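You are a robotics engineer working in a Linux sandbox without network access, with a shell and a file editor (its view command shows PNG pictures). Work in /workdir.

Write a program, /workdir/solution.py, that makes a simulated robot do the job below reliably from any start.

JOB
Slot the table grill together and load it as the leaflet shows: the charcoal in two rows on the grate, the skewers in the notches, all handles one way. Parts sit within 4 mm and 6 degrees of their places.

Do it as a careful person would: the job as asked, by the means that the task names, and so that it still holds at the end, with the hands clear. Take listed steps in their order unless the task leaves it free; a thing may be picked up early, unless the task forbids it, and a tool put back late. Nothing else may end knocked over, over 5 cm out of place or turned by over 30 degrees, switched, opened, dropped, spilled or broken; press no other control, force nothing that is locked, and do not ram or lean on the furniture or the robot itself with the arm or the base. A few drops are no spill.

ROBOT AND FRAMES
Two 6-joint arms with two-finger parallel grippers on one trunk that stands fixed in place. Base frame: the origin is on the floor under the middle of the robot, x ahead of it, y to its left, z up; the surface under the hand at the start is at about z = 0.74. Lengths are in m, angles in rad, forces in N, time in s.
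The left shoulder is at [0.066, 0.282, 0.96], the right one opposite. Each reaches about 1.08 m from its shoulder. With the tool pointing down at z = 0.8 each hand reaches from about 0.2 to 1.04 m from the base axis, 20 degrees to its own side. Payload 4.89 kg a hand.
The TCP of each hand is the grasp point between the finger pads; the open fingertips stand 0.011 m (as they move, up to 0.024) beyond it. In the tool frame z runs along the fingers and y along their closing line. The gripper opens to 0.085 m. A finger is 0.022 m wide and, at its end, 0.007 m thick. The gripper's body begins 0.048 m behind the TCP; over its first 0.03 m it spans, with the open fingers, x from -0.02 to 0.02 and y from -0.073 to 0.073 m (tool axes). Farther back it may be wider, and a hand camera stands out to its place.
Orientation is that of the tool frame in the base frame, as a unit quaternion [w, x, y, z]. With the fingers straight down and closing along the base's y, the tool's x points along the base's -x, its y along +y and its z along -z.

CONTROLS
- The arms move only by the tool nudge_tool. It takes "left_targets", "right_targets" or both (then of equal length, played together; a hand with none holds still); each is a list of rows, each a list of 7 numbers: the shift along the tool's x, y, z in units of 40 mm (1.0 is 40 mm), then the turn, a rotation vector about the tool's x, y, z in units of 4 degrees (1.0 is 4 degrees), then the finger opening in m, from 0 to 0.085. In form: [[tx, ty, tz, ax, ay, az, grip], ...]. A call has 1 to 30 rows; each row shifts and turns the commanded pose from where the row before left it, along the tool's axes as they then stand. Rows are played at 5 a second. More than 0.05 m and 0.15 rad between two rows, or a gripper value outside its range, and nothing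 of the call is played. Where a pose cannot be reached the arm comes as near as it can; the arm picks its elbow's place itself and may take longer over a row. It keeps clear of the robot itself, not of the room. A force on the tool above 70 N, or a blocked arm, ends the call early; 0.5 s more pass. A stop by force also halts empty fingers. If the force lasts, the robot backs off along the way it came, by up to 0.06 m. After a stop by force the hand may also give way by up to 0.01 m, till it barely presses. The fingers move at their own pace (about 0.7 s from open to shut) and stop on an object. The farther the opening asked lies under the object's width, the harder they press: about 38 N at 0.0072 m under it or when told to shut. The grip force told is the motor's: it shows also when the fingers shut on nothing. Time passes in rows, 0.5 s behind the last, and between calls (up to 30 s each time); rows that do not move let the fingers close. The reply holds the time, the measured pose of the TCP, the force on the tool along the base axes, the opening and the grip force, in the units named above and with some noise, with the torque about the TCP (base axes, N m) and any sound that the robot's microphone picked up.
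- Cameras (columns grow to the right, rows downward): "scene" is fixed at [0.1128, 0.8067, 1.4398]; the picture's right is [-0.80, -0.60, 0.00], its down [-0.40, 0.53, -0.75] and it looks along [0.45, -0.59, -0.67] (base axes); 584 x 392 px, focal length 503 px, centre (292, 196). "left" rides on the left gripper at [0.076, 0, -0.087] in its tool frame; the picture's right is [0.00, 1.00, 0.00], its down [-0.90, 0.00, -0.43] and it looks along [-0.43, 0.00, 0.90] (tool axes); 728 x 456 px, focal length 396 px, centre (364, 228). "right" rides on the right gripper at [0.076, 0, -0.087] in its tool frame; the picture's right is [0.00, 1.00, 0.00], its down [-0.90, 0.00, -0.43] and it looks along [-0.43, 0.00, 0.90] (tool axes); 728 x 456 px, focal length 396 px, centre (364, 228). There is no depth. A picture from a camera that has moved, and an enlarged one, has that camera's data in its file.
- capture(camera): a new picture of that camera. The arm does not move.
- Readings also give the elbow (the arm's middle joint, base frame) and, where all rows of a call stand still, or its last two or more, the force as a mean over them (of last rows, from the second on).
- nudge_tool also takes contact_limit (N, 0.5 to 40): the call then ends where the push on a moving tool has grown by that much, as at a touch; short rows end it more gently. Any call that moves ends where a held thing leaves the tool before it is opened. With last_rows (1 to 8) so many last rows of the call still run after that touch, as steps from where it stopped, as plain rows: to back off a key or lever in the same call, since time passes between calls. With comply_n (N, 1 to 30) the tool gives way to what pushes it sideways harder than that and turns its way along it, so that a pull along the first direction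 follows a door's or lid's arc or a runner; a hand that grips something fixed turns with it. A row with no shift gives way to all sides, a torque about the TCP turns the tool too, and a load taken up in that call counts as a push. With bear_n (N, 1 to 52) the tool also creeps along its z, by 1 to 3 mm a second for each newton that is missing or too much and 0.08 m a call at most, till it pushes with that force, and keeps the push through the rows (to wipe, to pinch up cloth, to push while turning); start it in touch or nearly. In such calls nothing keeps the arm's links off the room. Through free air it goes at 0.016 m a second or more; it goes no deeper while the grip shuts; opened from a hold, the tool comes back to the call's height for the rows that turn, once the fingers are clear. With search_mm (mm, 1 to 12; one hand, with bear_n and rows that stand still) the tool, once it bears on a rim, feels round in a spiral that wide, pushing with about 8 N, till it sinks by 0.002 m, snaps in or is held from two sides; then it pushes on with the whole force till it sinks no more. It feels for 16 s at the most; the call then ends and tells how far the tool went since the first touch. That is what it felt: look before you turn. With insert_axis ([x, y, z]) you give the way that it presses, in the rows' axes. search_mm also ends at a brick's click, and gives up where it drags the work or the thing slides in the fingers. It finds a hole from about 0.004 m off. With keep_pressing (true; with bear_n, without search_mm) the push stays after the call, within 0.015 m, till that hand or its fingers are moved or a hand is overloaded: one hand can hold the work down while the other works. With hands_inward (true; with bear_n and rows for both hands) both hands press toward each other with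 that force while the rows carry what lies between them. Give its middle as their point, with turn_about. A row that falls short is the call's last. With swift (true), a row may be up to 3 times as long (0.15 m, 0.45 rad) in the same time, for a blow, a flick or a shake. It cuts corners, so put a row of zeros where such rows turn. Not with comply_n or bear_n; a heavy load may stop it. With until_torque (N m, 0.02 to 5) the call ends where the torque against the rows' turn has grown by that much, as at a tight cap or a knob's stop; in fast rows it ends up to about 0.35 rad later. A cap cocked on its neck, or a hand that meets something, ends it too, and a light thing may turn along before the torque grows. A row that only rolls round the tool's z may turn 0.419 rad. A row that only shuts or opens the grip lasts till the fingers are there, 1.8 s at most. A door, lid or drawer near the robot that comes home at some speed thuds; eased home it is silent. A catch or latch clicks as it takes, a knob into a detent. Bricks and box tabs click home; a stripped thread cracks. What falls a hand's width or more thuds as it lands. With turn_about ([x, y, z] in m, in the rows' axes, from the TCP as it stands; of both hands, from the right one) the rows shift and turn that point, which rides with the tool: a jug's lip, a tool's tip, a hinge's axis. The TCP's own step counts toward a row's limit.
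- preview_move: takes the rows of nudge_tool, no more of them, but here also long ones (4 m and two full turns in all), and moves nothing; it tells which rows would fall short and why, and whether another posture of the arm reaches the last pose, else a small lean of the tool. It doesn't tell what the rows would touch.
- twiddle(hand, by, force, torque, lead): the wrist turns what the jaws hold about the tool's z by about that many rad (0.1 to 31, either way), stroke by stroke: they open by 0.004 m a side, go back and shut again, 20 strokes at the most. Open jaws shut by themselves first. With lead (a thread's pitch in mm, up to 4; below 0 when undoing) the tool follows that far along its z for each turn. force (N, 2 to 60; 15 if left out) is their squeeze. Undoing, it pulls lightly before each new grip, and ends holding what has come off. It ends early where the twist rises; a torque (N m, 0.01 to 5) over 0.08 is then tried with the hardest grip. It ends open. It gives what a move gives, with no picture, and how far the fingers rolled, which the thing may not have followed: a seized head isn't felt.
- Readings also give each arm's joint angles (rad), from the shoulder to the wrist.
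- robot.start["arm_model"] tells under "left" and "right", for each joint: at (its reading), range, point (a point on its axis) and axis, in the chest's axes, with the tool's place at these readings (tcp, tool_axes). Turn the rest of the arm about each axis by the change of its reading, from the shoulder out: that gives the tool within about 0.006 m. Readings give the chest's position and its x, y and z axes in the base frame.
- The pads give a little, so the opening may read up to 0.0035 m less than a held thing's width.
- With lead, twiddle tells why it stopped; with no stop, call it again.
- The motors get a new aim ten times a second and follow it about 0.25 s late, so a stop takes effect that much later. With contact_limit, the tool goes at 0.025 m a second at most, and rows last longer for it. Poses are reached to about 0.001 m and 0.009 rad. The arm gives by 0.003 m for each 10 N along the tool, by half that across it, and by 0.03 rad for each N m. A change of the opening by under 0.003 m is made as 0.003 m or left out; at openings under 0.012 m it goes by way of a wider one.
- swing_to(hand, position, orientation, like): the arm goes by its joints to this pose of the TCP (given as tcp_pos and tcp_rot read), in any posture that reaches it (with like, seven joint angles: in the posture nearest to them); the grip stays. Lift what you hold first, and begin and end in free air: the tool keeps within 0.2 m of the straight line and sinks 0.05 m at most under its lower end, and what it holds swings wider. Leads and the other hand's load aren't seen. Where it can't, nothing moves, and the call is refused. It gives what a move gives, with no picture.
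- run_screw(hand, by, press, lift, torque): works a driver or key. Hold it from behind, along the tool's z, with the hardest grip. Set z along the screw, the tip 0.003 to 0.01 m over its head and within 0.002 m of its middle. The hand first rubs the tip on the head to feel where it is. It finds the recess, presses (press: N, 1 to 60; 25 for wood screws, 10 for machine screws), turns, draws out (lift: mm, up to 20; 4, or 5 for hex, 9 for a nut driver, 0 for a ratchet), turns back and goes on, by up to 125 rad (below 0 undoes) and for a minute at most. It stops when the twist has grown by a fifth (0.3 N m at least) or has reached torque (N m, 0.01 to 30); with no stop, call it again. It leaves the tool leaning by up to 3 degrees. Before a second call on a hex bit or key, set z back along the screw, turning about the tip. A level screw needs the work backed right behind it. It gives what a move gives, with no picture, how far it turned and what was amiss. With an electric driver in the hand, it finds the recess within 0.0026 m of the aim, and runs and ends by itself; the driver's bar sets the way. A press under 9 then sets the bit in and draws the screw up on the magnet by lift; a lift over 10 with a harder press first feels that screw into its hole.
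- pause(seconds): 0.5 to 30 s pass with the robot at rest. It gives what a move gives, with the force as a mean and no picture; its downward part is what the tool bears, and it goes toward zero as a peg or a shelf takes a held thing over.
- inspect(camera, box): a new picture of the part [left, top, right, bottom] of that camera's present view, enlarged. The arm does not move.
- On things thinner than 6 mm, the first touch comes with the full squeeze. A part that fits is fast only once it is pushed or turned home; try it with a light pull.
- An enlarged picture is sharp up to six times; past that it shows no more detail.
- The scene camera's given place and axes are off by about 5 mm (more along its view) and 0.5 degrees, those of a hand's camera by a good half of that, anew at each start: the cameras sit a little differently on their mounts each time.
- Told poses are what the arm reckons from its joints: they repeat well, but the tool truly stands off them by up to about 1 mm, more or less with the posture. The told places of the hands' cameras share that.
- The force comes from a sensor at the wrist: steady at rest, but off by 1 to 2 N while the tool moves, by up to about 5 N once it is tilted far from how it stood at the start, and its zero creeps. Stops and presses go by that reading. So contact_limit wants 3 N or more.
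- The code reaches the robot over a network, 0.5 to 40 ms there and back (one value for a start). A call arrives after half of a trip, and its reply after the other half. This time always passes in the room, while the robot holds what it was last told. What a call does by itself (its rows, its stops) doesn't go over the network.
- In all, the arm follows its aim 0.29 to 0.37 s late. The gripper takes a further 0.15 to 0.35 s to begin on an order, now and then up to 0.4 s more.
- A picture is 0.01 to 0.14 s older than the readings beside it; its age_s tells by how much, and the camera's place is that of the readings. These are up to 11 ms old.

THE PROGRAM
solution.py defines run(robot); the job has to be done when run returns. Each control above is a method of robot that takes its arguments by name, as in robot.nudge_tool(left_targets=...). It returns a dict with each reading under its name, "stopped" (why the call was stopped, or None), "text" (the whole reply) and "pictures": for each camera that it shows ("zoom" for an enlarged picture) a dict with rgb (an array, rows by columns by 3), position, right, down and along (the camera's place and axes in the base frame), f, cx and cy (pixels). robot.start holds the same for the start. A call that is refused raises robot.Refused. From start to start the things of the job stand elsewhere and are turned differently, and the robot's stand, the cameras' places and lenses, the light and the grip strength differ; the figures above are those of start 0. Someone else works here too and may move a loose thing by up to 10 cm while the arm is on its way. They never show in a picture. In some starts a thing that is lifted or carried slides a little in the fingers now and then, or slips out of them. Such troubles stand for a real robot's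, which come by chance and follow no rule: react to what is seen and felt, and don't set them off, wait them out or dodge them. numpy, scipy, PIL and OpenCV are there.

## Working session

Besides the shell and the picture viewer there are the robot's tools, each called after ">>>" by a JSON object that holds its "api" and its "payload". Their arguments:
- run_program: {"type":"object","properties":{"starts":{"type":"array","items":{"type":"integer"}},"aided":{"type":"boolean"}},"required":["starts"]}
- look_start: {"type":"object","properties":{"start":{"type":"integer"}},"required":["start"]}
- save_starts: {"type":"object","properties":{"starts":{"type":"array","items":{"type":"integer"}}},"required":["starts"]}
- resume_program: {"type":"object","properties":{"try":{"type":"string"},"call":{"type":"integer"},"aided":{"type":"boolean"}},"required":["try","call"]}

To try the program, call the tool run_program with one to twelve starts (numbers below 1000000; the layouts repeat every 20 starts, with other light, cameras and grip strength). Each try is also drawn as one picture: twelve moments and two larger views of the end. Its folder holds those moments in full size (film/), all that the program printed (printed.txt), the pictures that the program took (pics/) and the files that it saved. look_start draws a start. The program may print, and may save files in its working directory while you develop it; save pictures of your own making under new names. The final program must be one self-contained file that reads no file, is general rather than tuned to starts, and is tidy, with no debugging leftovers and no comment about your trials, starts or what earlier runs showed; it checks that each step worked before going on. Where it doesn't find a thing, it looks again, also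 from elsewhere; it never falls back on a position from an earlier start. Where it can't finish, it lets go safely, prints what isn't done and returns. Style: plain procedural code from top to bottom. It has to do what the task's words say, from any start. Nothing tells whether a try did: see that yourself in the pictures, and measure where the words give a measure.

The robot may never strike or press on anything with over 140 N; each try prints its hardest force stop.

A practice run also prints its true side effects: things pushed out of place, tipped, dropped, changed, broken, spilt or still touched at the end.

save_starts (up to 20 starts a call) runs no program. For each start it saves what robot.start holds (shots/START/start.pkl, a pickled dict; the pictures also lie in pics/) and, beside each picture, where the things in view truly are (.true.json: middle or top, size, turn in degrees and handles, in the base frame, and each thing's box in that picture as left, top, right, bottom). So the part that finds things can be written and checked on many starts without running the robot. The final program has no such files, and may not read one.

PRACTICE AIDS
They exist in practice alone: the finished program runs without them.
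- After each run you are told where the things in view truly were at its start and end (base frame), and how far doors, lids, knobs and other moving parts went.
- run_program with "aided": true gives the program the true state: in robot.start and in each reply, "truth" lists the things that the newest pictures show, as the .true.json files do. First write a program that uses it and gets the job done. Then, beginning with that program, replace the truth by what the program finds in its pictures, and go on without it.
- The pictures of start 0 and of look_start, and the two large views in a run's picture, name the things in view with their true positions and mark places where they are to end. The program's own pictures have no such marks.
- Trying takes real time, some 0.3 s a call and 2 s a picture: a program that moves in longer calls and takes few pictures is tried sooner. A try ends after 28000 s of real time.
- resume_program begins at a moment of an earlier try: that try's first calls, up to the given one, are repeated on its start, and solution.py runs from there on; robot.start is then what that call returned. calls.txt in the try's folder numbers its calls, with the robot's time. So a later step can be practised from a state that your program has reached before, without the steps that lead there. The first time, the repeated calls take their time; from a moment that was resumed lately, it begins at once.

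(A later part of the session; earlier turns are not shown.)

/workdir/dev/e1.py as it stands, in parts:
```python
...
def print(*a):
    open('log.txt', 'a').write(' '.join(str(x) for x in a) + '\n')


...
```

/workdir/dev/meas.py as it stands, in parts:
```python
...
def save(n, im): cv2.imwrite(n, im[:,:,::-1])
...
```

View /workdir/tmp/end023b.png

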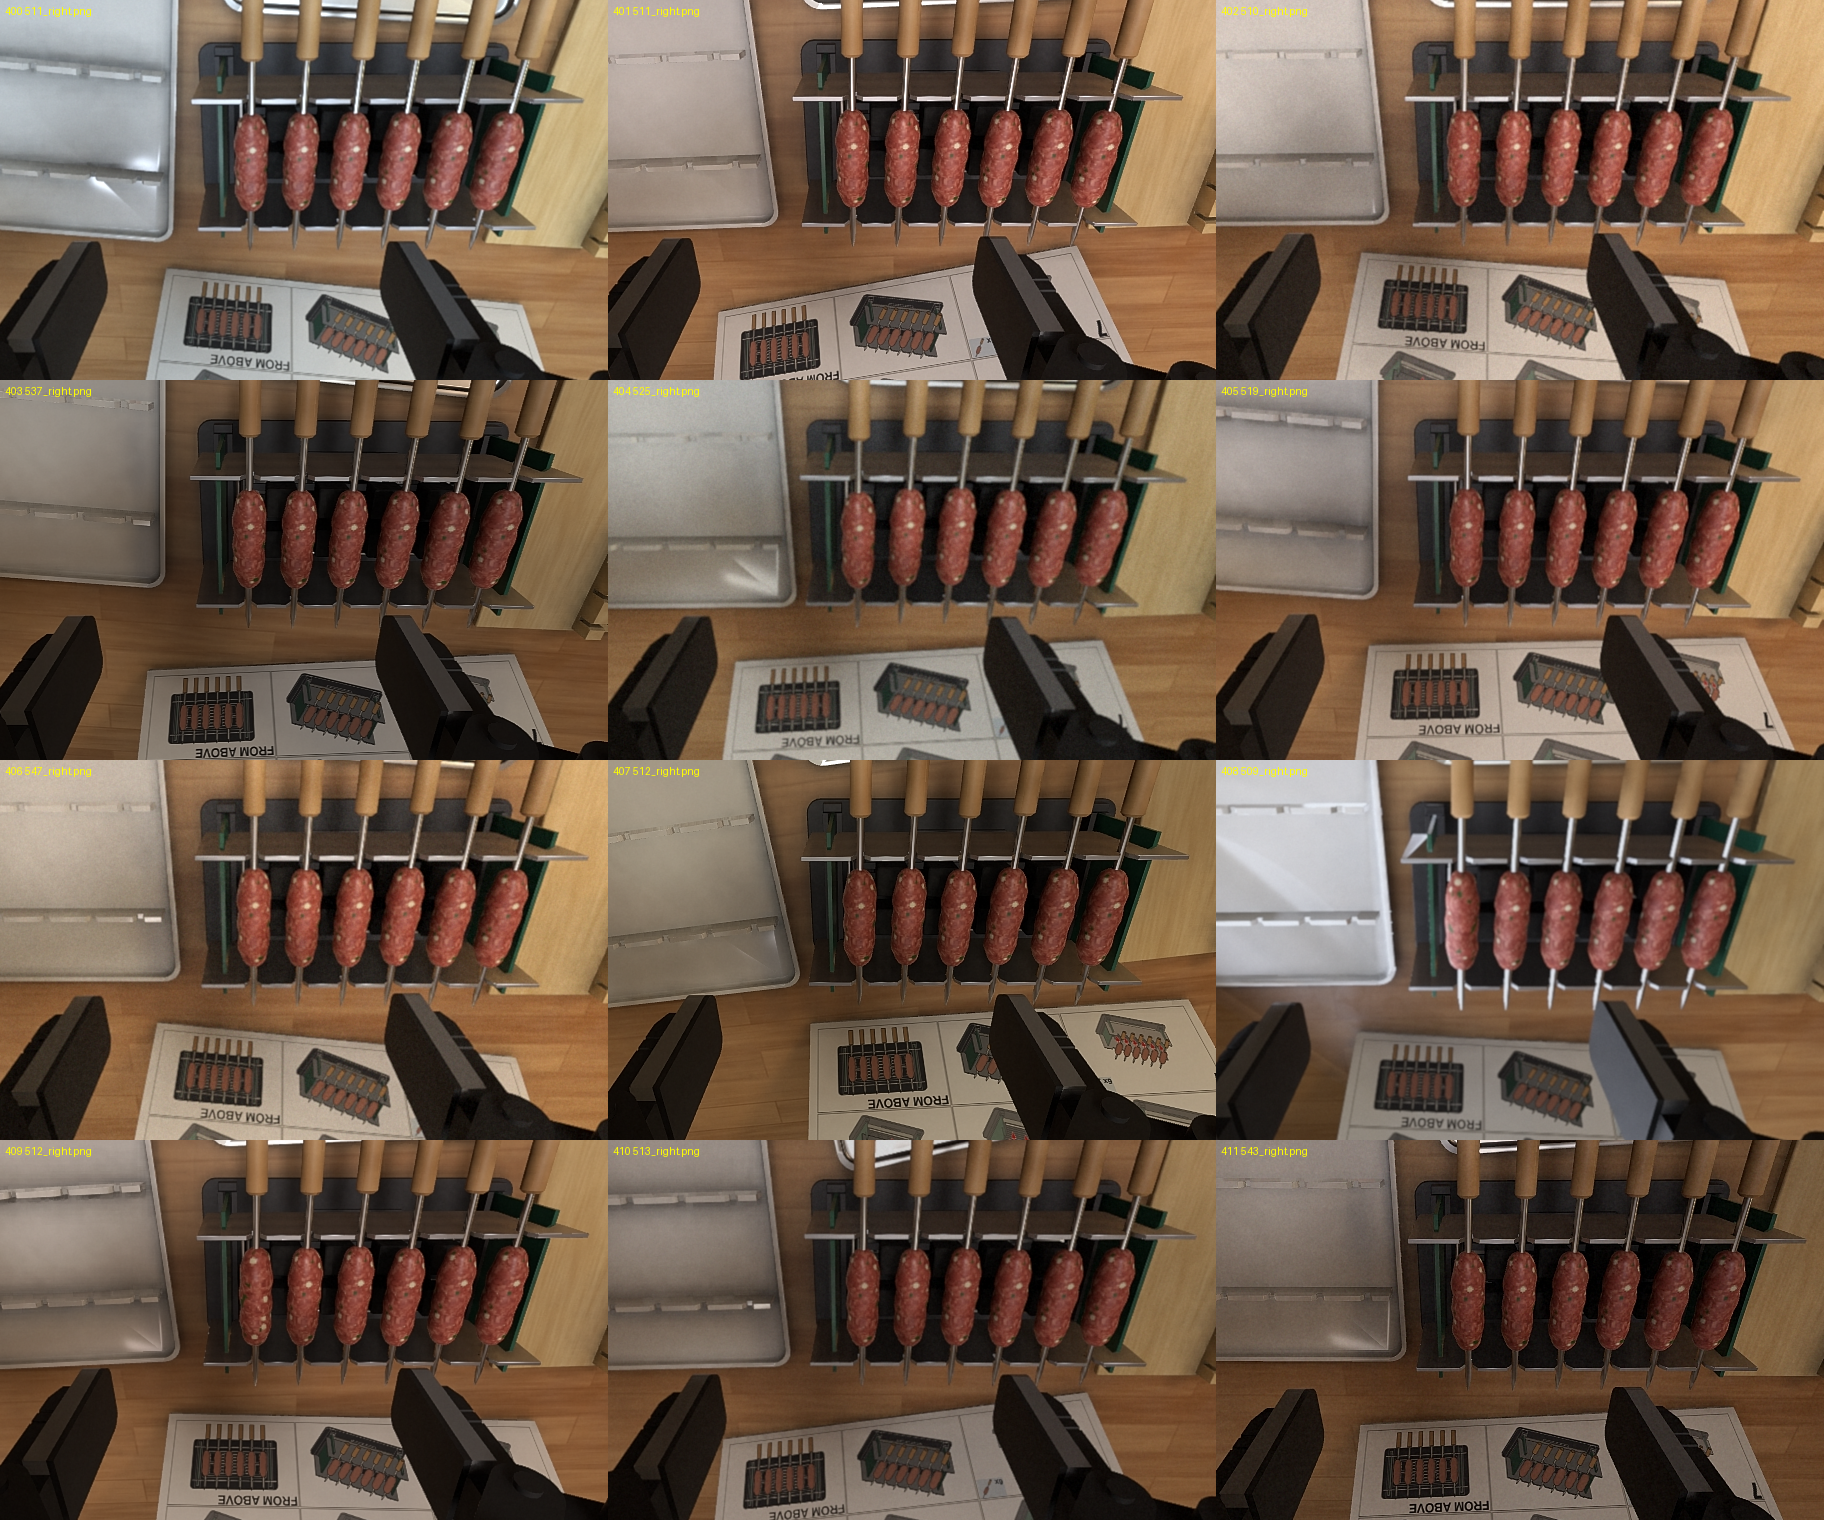

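```bash
cd /workdir && python - <<'E'
from PIL import Image, ImageDraw
import glob
rows=[]
for s,a,b in (('403',94,106),('406',25,37),('411',38,50),('411',98,110)):
    fs=sorted(glob.glob('/workdir/runs/023_start%s/pics/*.png'%s))[a:b]
    for f in fs:
        im=Image.open(f).convert('RGB').resize((320,200)); ImageDraw.Draw(im).text((5,5),s+' '+f.split('/')[-1],fill='yellow'); rows.append(im)
S=Image.new('RGB',(320*6,200*8))
for i,im in enumerate(rows): S.paste(im,((i%6)*320,(i//6)*200))
S.save('/workdir/tmp/retry023.png')
E
cat src/70_handling.py
```

```text
# ---------------------------------------------------------------- picking and placing

# How a part is handled (mm, degrees, N). spots: where the fingertips go on it and the tool's heading, best first;
# width: between the pads; open, shut, release: the openings to come with (usual, narrow), to hold and to let go;
# hover: the height over its place at which it is clear of the grill; push: the force that ends its way down.
GRIPS = {
    "end plate": dict(spots=[(0, 0, 60, 90)], width=3, open=(22, 14), shut=0, release=22, hover=40, push=10),
    "ash pan": dict(spots=[(-41.5, y, 7, 90) for y in (0, -25, 25)],
                    width=3, open=(20, 14), shut=0, release=14, hover=25, push=5),
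    "grate": dict(spots=[(0, y, 12, 90) for y in (0, -20, 20)],
                  width=72, open=(85,), shut=0, release=85, hover=30, push=6),
    "cube": dict(spots=[(0, 0, 13, 0), (0, 0, 17, 0), (0, 0, 13, 90), (-4, 0, 17, 0), (4, 0, 17, 0)],
                 width=25, open=(40, 31), shut=0, release=28, hover=32, push=4),
    "side plate": dict(spots=[(0, 0, 50, 90)], width=3, open=(22, 14), shut=0, release=22, hover=80, push=18),
    "skewer": dict(spots=[(x, 0, -9, 0) for x in (-98, -90, -110)],
                   width=13, open=(24, 18), shut=7.5, release=22, hover=32, push=4),
}
BACK_OFF = pose((0, 0, -0.055))


def clearance(tool, opening, balls):
    """The least gap between the gripper and the balls (mm); below zero where they overlap."""
    boxes = np.vstack([gripper_shape(opening)["boxes"], CAMERA_BOX])
    points = carry(inverse(tool), balls[:, :3])[:, None]
    gaps = np.maximum(boxes[..., 0] - points, points - boxes[..., 1]).max(2).min(1) - balls[:, 3]
    return gaps.min(initial=0.1) / MM


def balls_near(bodies, point):
    balls = np.vstack([np.c_[carry(place, shape["skin"][:, :3]), shape["skin"][:, 3]] for shape, place in bodies])
    return balls[np.linalg.norm(balls[:, :2] - point[:2], axis=1) < 0.22]


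def release_pose(kind, goal, hold, balls):
    """Where a part is let go so that the fingers push nothing, and by how many mm they are raised for that.

    A cube is tipped for half of that height, so that its lower edge stays close over the grate.
    """
    tipping = 0.5 if kind == "cube" else 0.0
    for lift, side in itertools.product(range(9), (1, -1)):
        edge = goal @ upright(0, 0, 0, yaw_of(hold)) @ pose((0, side * 0.0125, 0))
        tipped = edge @ pose(turn=(-side * tipping * lift / 40, 0, 0)) @ inverse(edge) @ goal
        last = shifted(tipped, ((1 - tipping) * lift - 1) * MM * UP)
        if all(clearance(last @ hold, (GRIPS[kind][state] + 2) * MM, balls) > 0.5 for state in ("width", "release")):
            break
    return last, lift


def choose_hold(job, part, place):
    """The cheapest way to hold the part both where it is and where it goes: cost, hand, pose, hold, opening."""
    kind, grip, goal = part["kind"], GRIPS[part["kind"]], job["base"] @ place
    here = balls_near(bodies_besides(job, part), part["pose"][:3, 3])
    there = balls_near(grill_bodies(job), goal[:3, 3])
    openings = np.array(grip["open"][-1:] if job["blocked"] else grip["open"]) * MM
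    best = dict(cost=math.inf)
    choices = itertools.product((0, 12, -12, 24, -24), enumerate(grip["spots"]), (0, 180))
    for lean, (rank, (x, y, z, yaw)), flip in choices:
        hold = (tool_down(x * MM, y * MM, (z + 0.1 * abs(lean)) * MM, (yaw + flip) * DEG, lean * DEG)
                @ pose((0, 0, -fingertip(grip["width"] * MM))))
        drop = goal @ hold
        least = 1.5 * rank + 0.2 * abs(lean) + abs(yaw_of(drop))
        if least < best["cost"]:
            least += 1.5 * release_pose(kind, goal, hold, there)[1]
        for turn, hand in itertools.product(range(TURNS[kind]), SIDES):
            start = part["pose"] @ upright(0, 0, 0, turn * 2 * math.pi / TURNS[kind])
            grasp = start @ hold
            cost = least + abs(yaw_of(grasp)) + 4 * (hand != job["hand"])
            cost += 15 * sum(np.dot(gap_between(grasp, tried), (1 / 0.005, 1 / 0.1)) < 1 for tried in job["blocked"])
            tools = grasp, grasp @ BACK_OFF, drop, shifted(drop, (0, 0, grip["hover"] * MM))
            if cost > best["cost"] or not all(reachable(hand, tool) for tool in tools):
                continue
            for narrow, opening in enumerate(openings):
                total = cost + 3 * narrow + 3 * max(0, 2 - clearance(grasp, opening, here))
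                if total < best["cost"]:
                    best = dict(cost=total, kind=kind, hand=hand, start=start, hold=hold, opening=float(opening))
    return best


def find(job, kind, place):
    """A loose part of this kind, freshly looked at; the one easiest to take goes first."""
    def merit(lead):
        return choose_hold(job, lead, place)["cost"] + 20 * max(0, 0.8 - lead["rating"]) - 400 * lead["pose"][2, 3]

    for thorough in range(4):
        for _ in range(10):
            leads = likely_leads(job, kind)
            if not leads:
                break
            part = look_at(job, min(leads, key=merit))
            if part:
                job["last seen"][kind] = part["pose"]
                return part
        if thorough < 3:
            search(job, kind, thorough)
    return None


def holding(job):
    """Whether the fingers still stand as far apart as the held part is wide. A lost part is sought below the hand."""
    held = job["held"]
    if held:
        kind, width = held["kind"], GRIPS[held["kind"]]["width"]
        if abs(job["reading"][job["hand"] + "_width"] / MM - width) > 1.8 + 0.04 * width:
            last = tool_of(job) @ held["pose"]
            below = upright(*last[:2, 3], TABLE + LOOKS[kind]["foot"] * MM, yaw_of(last))
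            job["leads"].insert(0, dict(kind=kind, pose=below, rating=1.0))
            job["last seen"][kind], job["held"] = below, None
    return bool(job["held"])


def let_go(job, opening):
    """Open the fingers and draw them straight out."""
    set_opening(job, opening)
    job["held"] = None
    move(job, [tool_of(job) @ pose((0, 0, -0.035))], step=0.012, rest=0)


def between_pads(step):
    """What flat pads leave of a held part's step in the tool frame: it can slide along them and tip."""
    return pose(step[:3, 3] * (1, 0, 1), turn_of(step) * (0, 1, 0))


def pick(job, part, place):
    """Grip and lift the part; tells whether it is in the hand."""
    kind, grip, shape, way = part["kind"], GRIPS[part["kind"]], SHAPES[part["kind"]], choose_hold(job, part, place)
    if way["cost"] == math.inf:
        forget(job, part)
        return False
    take_hand(job, way["hand"])
    if not travel(job, way["start"] @ way["hold"] @ BACK_OFF, way["opening"]):
        job["blocked"].append(way["start"] @ way["hold"])
        return False
    picture, bodies = take_picture(job), bodies_besides(job, part)
    spread = np.array(LOOKS[kind]["near"]) * (0.7, 0.7, 1.5, 1, 1, 0.7)
    start, _ = match([picture] + part["pictures"], shape, way["start"], spread, bodies, middle_of(kind, way["start"]))
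    share = match([picture], shape, start, (2, 2, 1, 0, 0, 1), bodies, middle_of(kind, start))[1]
    moved = np.linalg.norm((middle_of(kind, start) - middle_of(kind, way["start"]))[:2, 3])
    if share < 0.8 * LOOKS[kind]["trust"] or moved > 0.005:
        return False

    grasp = start @ way["hold"]
    low = shifted(grasp, (0, 0, max(0, TABLE + 0.0015 - carry(grasp, (0, 0, fingertip(0)))[2])))
    free = move(job, [low @ pose((0, 0, -0.036))], step=0.01, rest=0, contact_limit=5)
    if not (free and move(job, [low], step=0.004, contact_limit=5)):
        if gap_between(tool_of(job), low)[0] > 0.004:
            job["blocked"].append(grasp)
            move(job, [tool_of(job) @ BACK_OFF], step=0.015)
            return False
        move(job, [tool_of(job) @ pose((0, 0, -0.001))])
    set_opening(job, grip["shut"] * MM)
    forget(job, part)
    taken = between_pads(inverse(tool_of(job)) @ grasp) @ inverse(way["hold"])
    job["held"] = dict(kind=kind, grasp=tool_of(job), opening=way["opening"], taken=taken, pose=taken)
    if holding(job):
        top = leaned_in(job["hand"], shifted(low, (0, 0, CRUISE - low[2, 3])))
        if move(job, [shifted(low, (0, 0, 0.04))], step=0.015, rest=0) and holding(job):
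            move(job, [top], step=0.025, rest=2)
    if not holding(job):
        let_go(job, way["opening"])
    return bool(job["held"])


def measure_hold(job, picture):
    """Renew the held part's pose in the hand; gives how far it has tipped since it was taken."""
    held, tool = job["held"], tool_of(job)
    kind, shape, pads = held["kind"], SHAPES[held["kind"]], tool @ pose((0, 0, 0.012))
    place, share = match([picture], shape, tool @ held["pose"], (1.5, 2.5, 1.5, 0.3, 1, 0.6), pivot=pads)
    if "plate" not in kind:
        place = tool @ held["pose"]
    share += 0.06
    for tip in (0, 15, 30, 45, 60, 75) if kind == "skewer" else (0,):
        slide = pose((0, 0, 0.003), (0, tip * DEG * np.sign(held["taken"][1, 1]), 0))
        guess = pads @ slide @ inverse(pads) @ tool @ held["taken"]
        spread = (6 if "plate" in kind else 1.5, 2.5, 7, 0.3, 0 if kind == "cube" else 9, 0.6)
        other, rating = match([picture], shape, guess, spread, pivot=pads)
        if rating > share:
            place, share = other, rating
    if share > 0.5:
        held["pose"] = between_pads(inverse(tool) @ place @ inverse(held["taken"])) @ held["taken"]
    return gap_between(held["pose"], held["taken"])[1]


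def lay_back(job):
    """Set the held part down where it came from. A drooping skewer is swung down about its point."""
    held = job["held"]
    droop = gap_between(held["pose"], held["taken"])[1] if held["kind"] == "skewer" else 0.0
    ahead = (held["grasp"] @ held["taken"])[:3, 0]

    def swung(share, height=0.0):
        swing = 0.176 * (ahead * (1 - math.cos(share * droop)) + UP * math.sin(share * droop))
        return shifted(held["grasp"], swing + share * height * UP)

    if travel(job, leaned_in(job["hand"], swung(1, 0.04))) and holding(job):
        move(job, [swung(1)], step=0.004, contact_limit=6)
        if droop > 10 * DEG:
            early = (tool_of(job) - swung(1))[2, 3] + 0.002
            move(job, [swung(share, early) for share in np.linspace(1, 0, 8)], step=0.004, contact_limit=6)
    let_go(job, held["opening"])
    job["leads"] = best_apart(job["leads"] + [dict(kind=held["kind"], pose=held["grasp"] @ held["taken"], rating=1.0)])


def ways_down(job, goal):
    """Stretches of the held part's way to its goal: its poses, the step and the force that ends the stretch."""
    kind, grip = job["held"]["kind"], GRIPS[job["held"]["kind"]]
    push = grip["push"]
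    if kind != "end plate":
        last, _ = release_pose(kind, goal, inverse(job["held"]["pose"]), balls_near(grill_bodies(job), goal[:3, 3]))
        above = [shifted(last, height * MM * UP) for height in (grip["hover"] - 7, 10)]
        return [(above, 0.005, push), ([last], 0.002, push)]

    # The channel is barely longer than the plate: one corner goes in first, finds its end block, and the other follows.
    def tipped(y, z, angle):
        return goal @ pose((0, y * MM, z * MM), (angle * DEG, 0, 0)) @ pose((0, 0.065, 0))

    return [([tipped(-61.5, 24, 6)], 0.015, None), ([tipped(-61.5, 7.5, 6)], 0.003, push),
            ([tipped(-66.2, 7.5, 6), tipped(-66.7, 7, 0)], 0.002, 2 * push), ([tipped(-66.2, -1, 0)], 0.002, push)]


def put(job, place):
    """Lower the held part into its place and let go. What does not go in is laid back."""
    held = job["held"]
    kind, grip = held["kind"], GRIPS[held["kind"]]
    if kind == "skewer" and measure_hold(job, take_picture(job)) > 30 * DEG:
        lay_back(job)
        return
    # An end plate is measured just short of the grill, where it stands out against the table.
    hover = pose((-0.045 * (kind == "end plate"), 0, grip["hover"] * MM))
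    for _ in range(3):
        ready = job["base"] @ hover @ place @ inverse(held["pose"])
        if not (travel(job, leaned_in(job["hand"], ready)) and holding(job)):
            break
        picture = take_picture(job)
        if measure_hold(job, picture) > 35 * DEG:
            break
        if kind != "skewer":
            least = 0.005 if kind in ("ash pan", "grate") else 0.0
            track_base(job, [picture], [(SHAPES[kind], tool_of(job) @ held["pose"])], least)
        if gap_between(job["base"] @ hover @ place @ inverse(held["pose"]), ready)[0] > 0.012:
            continue
        goal = job["base"] @ place
        for poses, step, push in ways_down(job, goal):
            limit = dict(contact_limit=push) if push else {}
            if not move(job, [stage @ inverse(held["pose"]) for stage in poses], step=step, rest=0, **limit):
                break
        if not holding(job) or (tool_of(job) @ held["pose"])[2, 3] - goal[2, 3] < 0.010:
            let_go(job, grip["release"] * MM)
            return
        move(job, [shifted(tool_of(job), (0, 0, ready[2, 3] - tool_of(job)[2, 3]))], step=0.01)
    if holding(job):
        lay_back(job)
```

View /workdir/tmp/retry023.png

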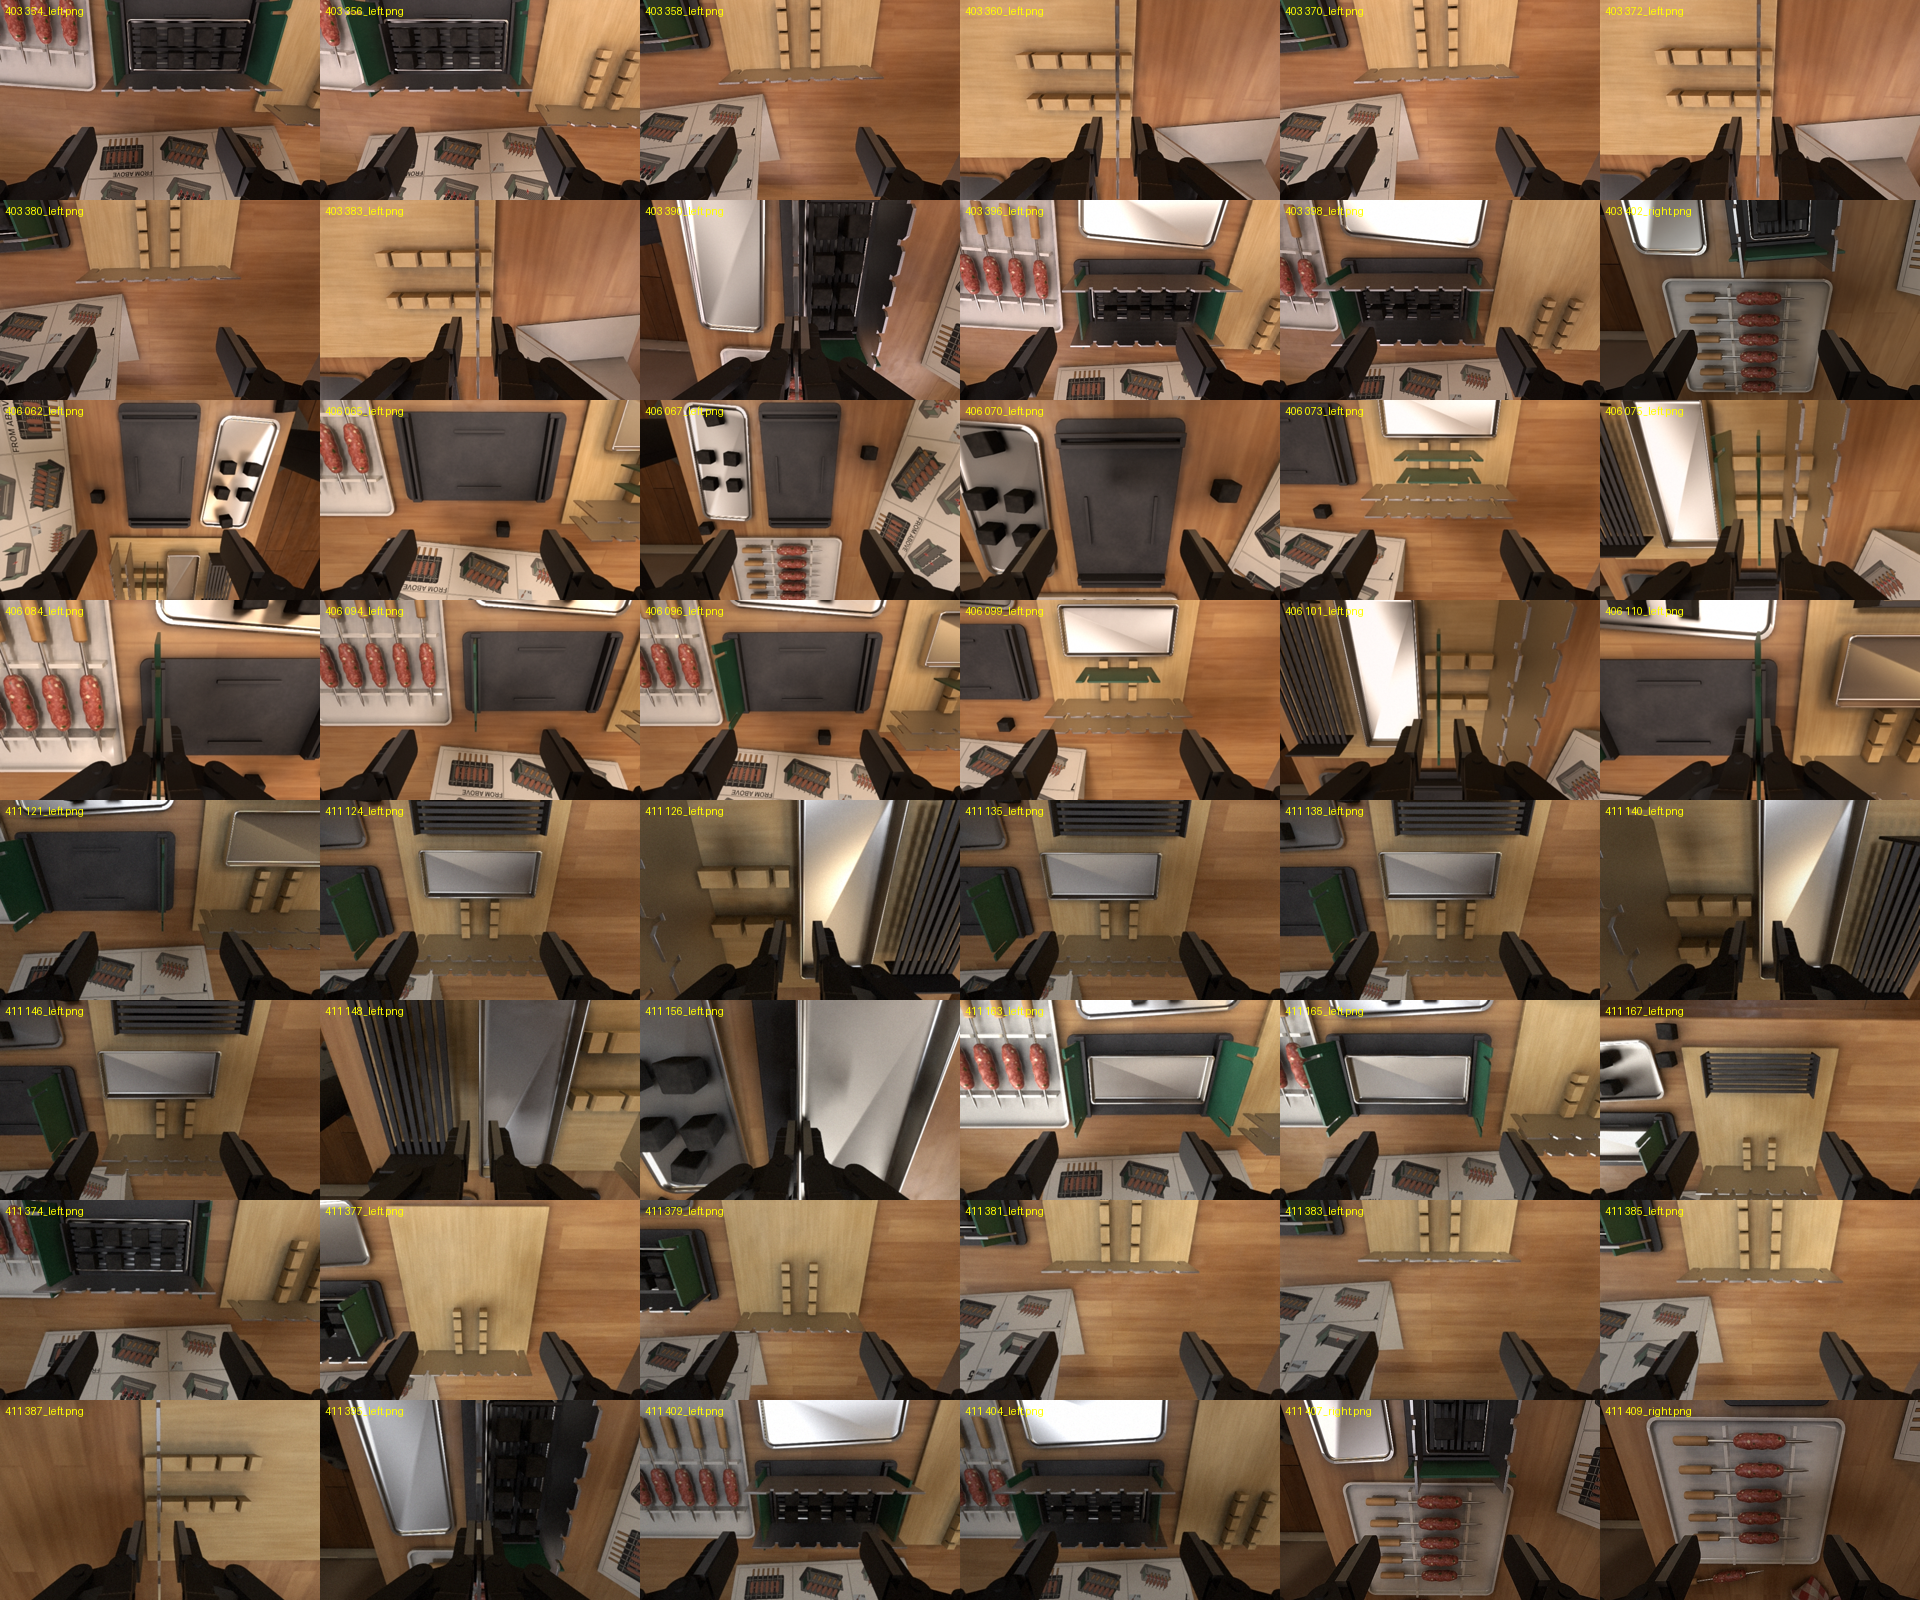

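```bash
cd /workdir && python - <<'E'
import glob
from PIL import Image, ImageDraw
def calls(s): return [l.split() for l in open('/workdir/runs/023_start%s/calls.txt'%s)]
for s,a,b in (('403',95,103),('411',39,47),('406',35,52)):
    C=calls(s); caps=[i for i,c in enumerate(C) if c[-1]=='capture']
    fs=sorted(glob.glob('/workdir/runs/023_start%s/pics/*.png'%s)); off=len(fs)-len(caps)
    name={caps[i-off]:fs[i].split('/')[-1] for i in range(off,len(fs))}
    print(s,len(fs),len(caps)); print(' | '.join('%s %s %s'%(C[i][0],C[i][1],name.get(i,C[i][-1][:5])) for i in range(caps[a-off],caps[b-off]+1)))
rows=[]
for f in sorted(glob.glob('/workdir/runs/023_start406/pics/*.png'))[36:48]+sorted(glob.glob('/workdir/runs/023_start406/pics/*.png'))[70:82]+sorted(glob.glob('/workdir/runs/023_start406/pics/*.png'))[94:106]:
    im=Image.open(f).convert('RGB').resize((320,200)); ImageDraw.Draw(im).text((5,5),f.split('/')[-1],fill='yellow'); rows.append(im)
S=Image.new('RGB',(320*6,200*6))
for i,im in enumerate(rows): S.paste(im,((i%6)*320,(i//6)*200))
S.save('/workdir/tmp/retry023.png')
E
```

```text
403 147 144
314 577.5 356_left.png | 315 580.8 nudge | 316 580.9 358_left.png | 317 585.4 nudge | 318 585.5 360_left.png | 319 587.5 nudge | 320 590.2 nudge | 321 592.1 nudge | 322 593.4 nudge | 323 594.7 nudge | 324 596.6 nudge | 325 597.9 nudge | 326 601.6 nudge | 327 601.7 370_left.png | 328 606.2 nudge | 329 606.3 372_left.png | 330 608.3 nudge | 331 611.0 nudge | 332 612.9 nudge | 333 614.1 nudge | 334 615.8 nudge | 335 617.1 nudge | 336 621.3 nudge | 337 621.3 380_left.png | 338 625.9 nudge | 339 625.9 383_left.png | 340 627.9 nudge | 341 630.6 nudge | 342 632.3 nudge | 343 633.6 nudge | 344 635.5 nudge | 345 639.0 nudge | 346 639.1 390_left.png | 347 643.1 nudge | 348 644.8 nudge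 | 349 646.9 nudge | 350 648.2 nudge | 351 652.7 nudge | 352 652.8 396_left.png
411 150 147
101 187.7 124_left.png | 102 192.6 nudge | 103 192.6 126_left.png | 104 194.3 nudge | 105 197.0 nudge | 106 198.9 nudge | 107 200.2 nudge | 108 201.9 nudge | 109 203.2 nudge | 110 208.0 nudge | 111 208.0 135_left.png | 112 209.9 nudge | 113 209.9 138_left.png | 114 214.8 nudge | 115 214.9 140_left.png | 116 216.5 nudge | 117 218.7 nudge | 118 220.4 nudge | 119 225.2 nudge | 120 225.2 146_left.png | 121 230.1 nudge | 122 230.1 148_left.png | 123 231.9 nudge | 124 234.9 nudge | 125 236.8 nudge | 126 238.1 nudge | 127 240.4 nudge | 128 244.3 nudge | 129 244.4 156_left.png | 130 246.0 nudge | 131 247.9 nudge | 132 249.5 nudge | 133 250.8 nudge | 134 255.7 nudge | 135 255.7 163_left.png
406 149 146
82 154.8 101_left.png | 83 156.6 nudge | 84 159.4 nudge | 85 161.3 nudge | 86 162.6 nudge | 87 164.4 nudge | 88 168.9 nudge | 89 168.9 110_left.png | 90 170.4 nudge | 91 172.3 nudge | 92 174.9 nudge | 93 176.4 nudge | 94 178.1 nudge | 95 179.3 nudge | 96 182.0 nudge | 97 182.0 119_left.png | 98 183.7 nudge | 99 183.7 121_left.png | 100 185.7 nudge | 101 185.7 123_left.png | 102 187.4 nudge | 103 187.4 125_left.png | 104 190.1 nudge | 105 190.1 128_left.png | 106 191.9 nudge | 107 194.6 nudge | 108 196.2 nudge | 109 197.5 nudge | 110 199.4 nudge | 111 201.5 nudge | 112 201.5 136_left.png | 113 202.9 nudge | 114 204.8 nudge | 115 207.5 nudge | 116 209.0 nudge | 117 210.6 nudge | 118 211.9 nudge | 119 214.4 nudge | 120 214.4 145_left.png | 121 216.1 nudge | 122 216.1 147_left.png | 123 218.8 nudge | 124 218.8 149_left.png | 125 223.7 nudge | 126 223.7 151_left.png | 127 225.4 nudge | 128 228.1 nudge | 129 229.8 nudge | 130 231.0 nudge | 131 233.3 nudge | 132 240.0 nudge | 133 241.4 nudge | 134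 241.5 161_left.png | 135 243.1 nudge | 136 245.0 nudge | 137 246.7 nudge | 138 247.9 nudge | 139 252.8 nudge | 140 252.8 167_left.png | 141 254.5 nudge | 142 254.5 170_left.png | 143 258.5 nudge | 144 258.5 172_left.png | 145 264.4 nudge | 146 264.4 174_left.png | 147 266.6 nudge | 148 269.5 nudge | 149 271.8 nudge | 150 273.1 nudge | 151 275.3 nudge | 152 279.4 nudge | 153 279.4 182_left.png
```

View /workdir/tmp/retry023.png

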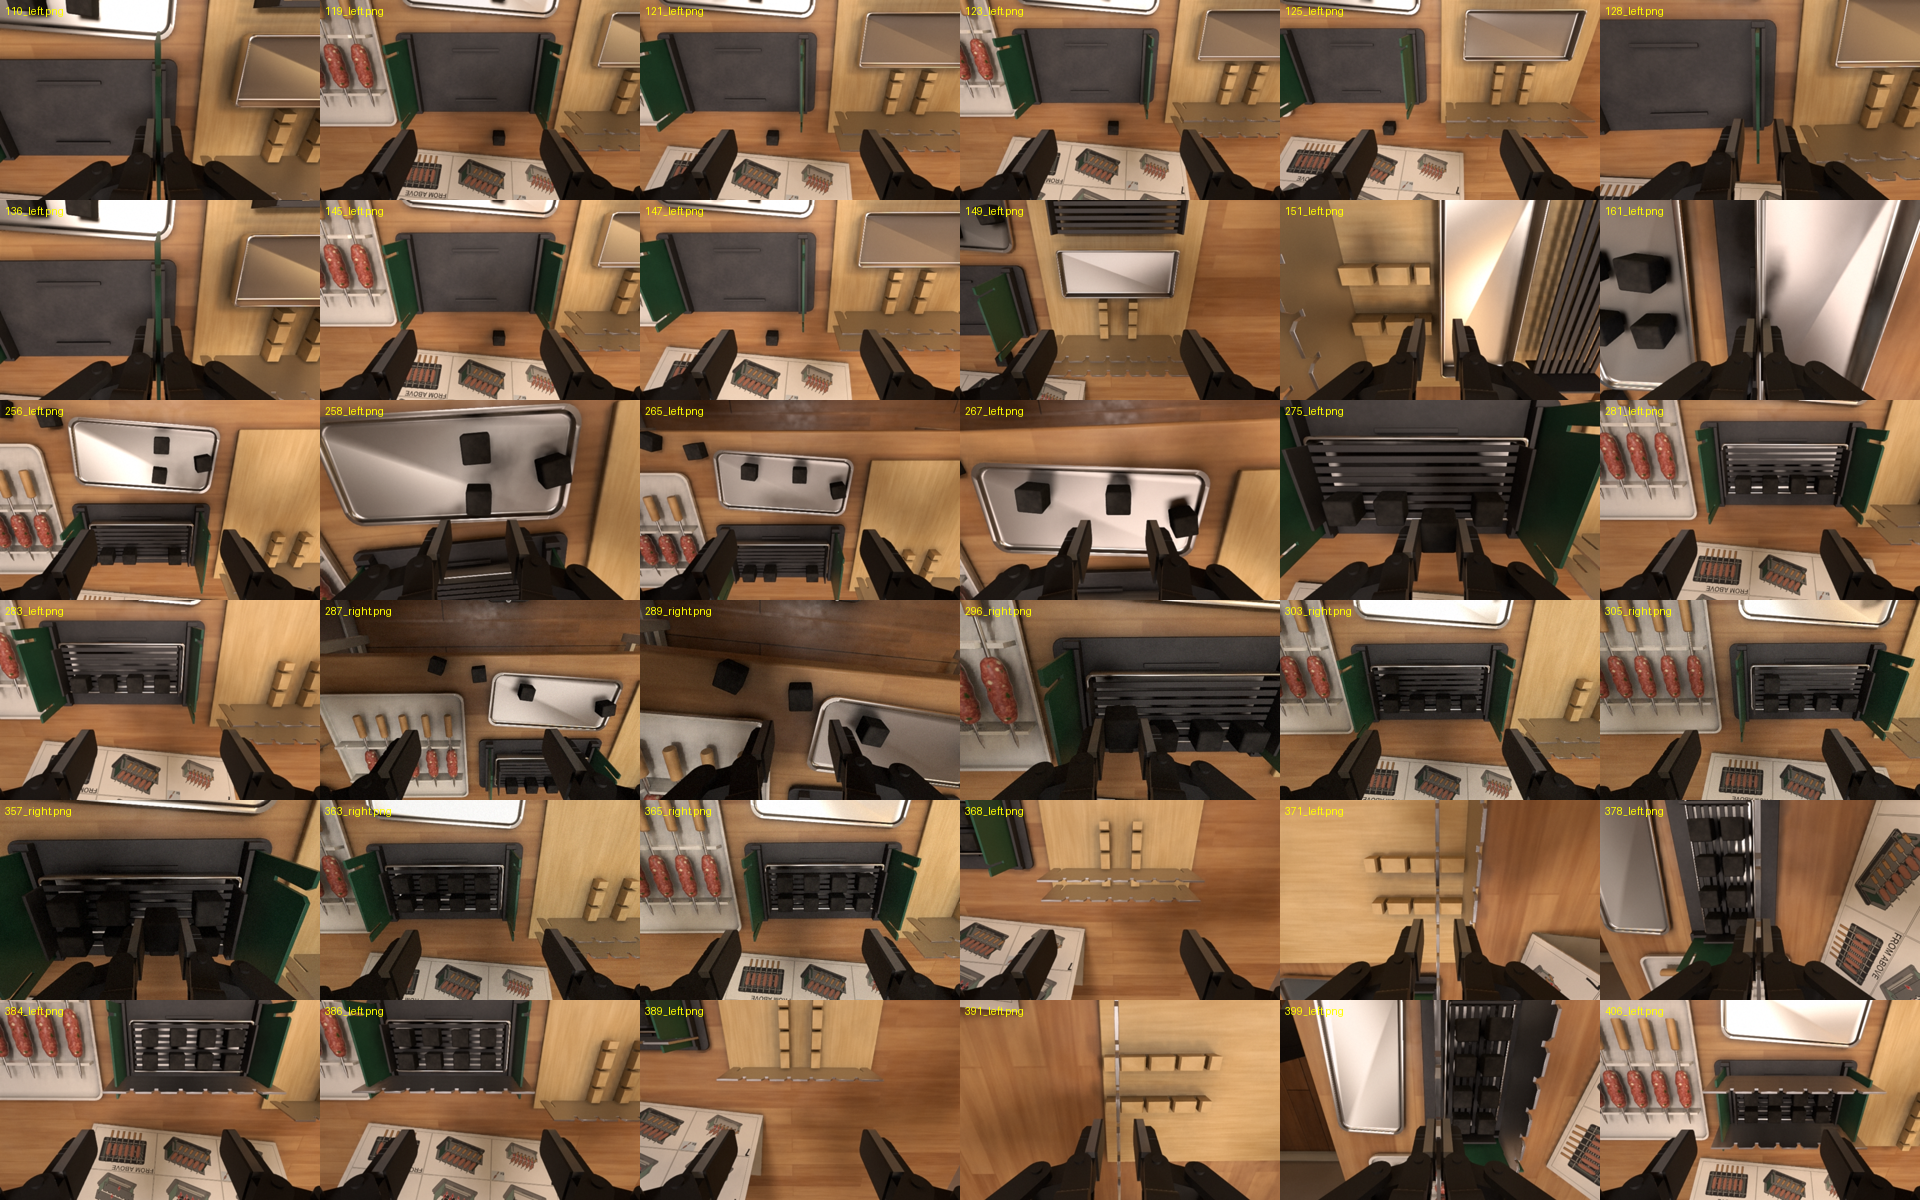

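```bash
cd /workdir && cp solution.py final_solution.py && md5sum solution.py runs/023_start400/solution.py && python - <<'E'
import glob
def calls(s): return [l.split() for l in open('/workdir/runs/023_start%s/calls.txt'%s)]
for s,a,b in (('406',70,75),):
    C=calls(s); caps=[i for i,c in enumerate(C) if c[-1]=='capture']
    fs=sorted(glob.glob('/workdir/runs/023_start%s/pics/*.png'%s)); off=len(fs)-len(caps)
    name={caps[i-off]:fs[i].split('/')[-1] for i in range(off,len(fs))}
    print(' | '.join('%s %s %s'%(C[i][0],C[i][1],name.get(i,C[i][-1][:5])) for i in range(caps[a-off],caps[b-off]+1)))
E
cat > solution.py <<'E'
def run(robot):
    r = robot.start
    print({k: r.get(k) for k in ("clock", "stopped", "left_width", "left_gripper_force", "left_tcp_pos", "left_force")})
    print(r.get("text", "")[:260])
E
```

```text
158b348b2e7eaa8245a99d984fdd809d  solution.py
158b348b2e7eaa8245a99d984fdd809d  runs/023_start400/solution.py
220 394.8 256_left.png | 221 397.4 nudge | 222 397.4 258_left.png | 223 399.0 nudge | 224 401.9 nudge | 225 403.8 nudge | 226 405.6 nudge | 227 406.9 nudge | 228 409.6 nudge | 229 409.6 265_left.png | 230 411.8 nudge | 231 411.8 267_left.png | 232 413.4 nudge | 233 416.3 nudge | 234 418.0 nudge | 235 419.2 nudge | 236 421.5 nudge | 237 424.6 nudge | 238 424.6 275_left.png | 239 426.7 nudge | 240 428.4 nudge | 241 429.6 nudge | 242 430.9 nudge | 243 433.1 nudge | 244 433.2 281_left.png
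```

>>> {"api": "resume_program", "payload": {"try": "023_start411", "call": 107}}

```text
start 411: the program ran to its end; ended at 200 s after 0 calls; force stops 0; side effects: none; picture: runs/024_start411/film.png
truly, at the start (base frame, m): grill base middle [0.762, -0.033, 0.753], turned -89.0 degrees; green end plate middle [0.798, 0.285, 0.794], turned -90.0 degrees; notched side plate middle [0.866, 0.285, 0.789], turned -90.0 degrees; green end plate middle [0.764, 0.285, 0.794], turned -90.0 degrees; notched side plate middle [0.832, 0.285, 0.789], turned -90.0 degrees; ash pan middle [0.697, 0.285, 0.758], turned -90.0 degrees; fire grate middle [0.594, 0.285, 0.771], turned -90.0 degrees; charcoal cube middle [0.573, 0.118, 0.752], turned -177.0 degrees; charcoal cube middle [0.576, -0.002, 0.756], turned -85.0 degrees; charcoal cube middle [0.58, -0.058, 0.756], turned -89.0 degrees; charcoal cube middle [0.54, -0.187, 0.752], turned 140.0 degrees; charcoal cube middle [0.526, 0.129, 0.752], turned 177.0 degrees; charcoal cube middle [0.626, 0.001, 0.756], turned -90.0 degrees; charcoal cube middle [0.63, -0.055, 0.756], turned -83.0 degrees; charcoal cube middle [0.605, -0.099, 0.756], turned -15.0 degrees; beef skewer middle [0.715, -0.215, 0.76], turned -90.0 degrees
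truly, at the end (base frame, m): grill base middle [0.762, -0.033, 0.753], turned -89.0 degrees; green end plate middle [0.76, 0.079, 0.793], turned -180.0 degrees; notched side plate middle [0.866, 0.285, 0.789], turned -90.0 degrees; green end plate middle [0.762, -0.147, 0.793], turned -179.0 degrees; notched side plate middle [0.832, 0.285, 0.789], turned -90.0 degrees; ash pan middle [0.698, 0.255, 0.758], turned -90.0 degrees; fire grate middle [0.594, 0.285, 0.771], turned -90.0 degrees; charcoal cube middle [0.573, 0.118, 0.752], turned -177.0 degrees; charcoal cube middle [0.576, -0.002, 0.756], turned -85.0 degrees; charcoal cube middle [0.58, -0.058, 0.756], turned -89.0 degrees; charcoal cube middle [0.54, -0.187, 0.752], turned 140.0 degrees; charcoal cube middle [0.526, 0.129, 0.752], turned 177.0 degrees; charcoal cube middle [0.626, 0.001, 0.756], turned -90.0 degrees; charcoal cube middle [0.63, -0.055, 0.756], turned -83.0 degrees; charcoal cube middle [0.605, -0.099, 0.756], turned -15.0 degrees; beef skewer middle [0.715, -0.215, 0.76], turned -90.0 degrees
{'clock': 200.2, 'stopped': 'stopped in row 3 (left hand): the held thing left the tool; the commanded pose is now the measured one', 'left_width': 0.0, 'left_gripper_force': 34.9, 'left_tcp_pos': [0.7371, 0.2851, 0.82], 'left_force': [0.7, -0.1, 0.2]}
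clock: 200.2
left_tcp_pos: [0.7371, 0.2851, 0.82]
left_tcp_rot: [0.007, -0.706, 0.708, -0.007]
left_force: [0.7, -0.1, 0.2]
left_torque: [0.02, 0.1, -0.04]
left_width: 0.0
left_gripper_force: 34.9
left_joint angles: [0.002, 0.658, 0.0, 1.559, 2.236, 1.571, 1.5
```

>>> {"api": "resume_program", "payload": {"try": "023_start403", "call": 323}}

```text
start 403: the program ran to its end; ended at 595 s after 0 calls; force stops 0; side effects: none; picture: runs/025_start403/film.png
truly, at the start (base frame, m): grill base middle [0.611, -0.016, 0.753], turned -85.0 degrees; green end plate middle [0.645, 0.289, 0.794], turned -88.0 degrees; notched side plate middle [0.713, 0.292, 0.789], turned -88.0 degrees; green end plate middle [0.611, 0.288, 0.794], turned -88.0 degrees; notched side plate middle [0.679, 0.291, 0.789], turned -88.0 degrees; ash pan middle [0.544, 0.286, 0.758], turned -88.0 degrees; fire grate middle [0.428, 0.327, 0.771], turned 94.0 degrees; charcoal cube middle [0.439, 0.117, 0.752], turned 2.0 degrees; charcoal cube middle [0.427, 0.006, 0.756], turned -89.0 degrees; charcoal cube middle [0.426, -0.05, 0.756], turned -93.0 degrees; charcoal cube middle [0.425, -0.106, 0.756], turned -86.0 degrees; charcoal cube middle [0.478, 0.062, 0.756], turned -90.0 degrees; charcoal cube middle [0.477, 0.006, 0.756], turned -94.0 degrees; charcoal cube middle [0.476, -0.05, 0.756], turned -87.0 degrees; charcoal cube middle [0.389, -0.179, 0.752], turned 88.0 degrees; beef skewer middle [0.565, -0.215, 0.76], turned -90.0 degrees
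truly, at the end (base frame, m): grill base middle [0.611, -0.016, 0.753], turned -85.0 degrees; green end plate middle [0.62, -0.128, 0.792], turned 5.0 degrees; notched side plate middle [0.713, 0.289, 0.79], turned -88.0 degrees; green end plate middle [0.601, 0.095, 0.792], turned 5.0 degrees; notched side plate middle [0.661, -0.013, 0.807], turned -85.0 degrees; ash pan middle [0.611, -0.017, 0.76], turned -86.0 degrees; fire grate middle [0.61, -0.017, 0.777], turned 95.0 degrees; charcoal cube middle [0.592, 0.003, 0.788], turned 5.0 degrees; charcoal cube middle [0.627, 0.008, 0.788], turned -85.0 degrees; charcoal cube middle [0.635, -0.079, 0.788], turned -175.0 degrees; charcoal cube middle [0.63, -0.036, 0.788], turned -86.0 degrees; charcoal cube middle [0.595, -0.04, 0.788], turned -85.0 degrees; charcoal cube middle [0.599, -0.081, 0.788], turned -85.0 degrees; charcoal cube middle [0.624, 0.051, 0.788], turned -175.0 degrees; charcoal cube middle [0.589, 0.046, 0.788], turned 96.0 degrees; beef skewer middle [0.565, -0.215, 0.76], turned -90.0 degrees
{'clock': 594.7, 'stopped': 'stopped in row 6 (left hand): the held thing left the tool; the commanded pose is now the measured one', 'left_width': 0.0, 'left_gripper_force': 18.8, 'left_tcp_pos': [0.7132, 0.2921, 0.9604], 'left_force': [0.4, -1.2, -0.7]}
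clock: 594.7
left_tcp_pos: [0.7132, 0.2921, 0.9604]
left_tcp_rot: [0.0, 0.694, 0.72, -0.001]
left_force: [0.4, -1.2, -0.7]
left_mean force: [0.34, -0.98, 0.03]
left_torque: [0.18, 0.06, -0.01]
left_width: 0.0
left_gripper_force: 18.8
left_joint angles: [-0.01,
```

```bash
cd /workdir && md5sum solution.py final_solution.py runs/023_start400/solution.py && cat solution.py | head -8 && ls runs | tail -5
```

```text
f8e5db1fc1ef7cf776f6d37f7e2f7517  solution.py
158b348b2e7eaa8245a99d984fdd809d  final_solution.py
158b348b2e7eaa8245a99d984fdd809d  runs/023_start400/solution.py
def run(robot):
    r = robot.start
    print({k: r.get(k) for k in ("clock", "stopped", "left_width", "left_gripper_force", "left_tcp_pos", "left_force")})
    print(r.get("text", "")[:260])
023_start409
023_start410
023_start411
024_start411
025_start403
```

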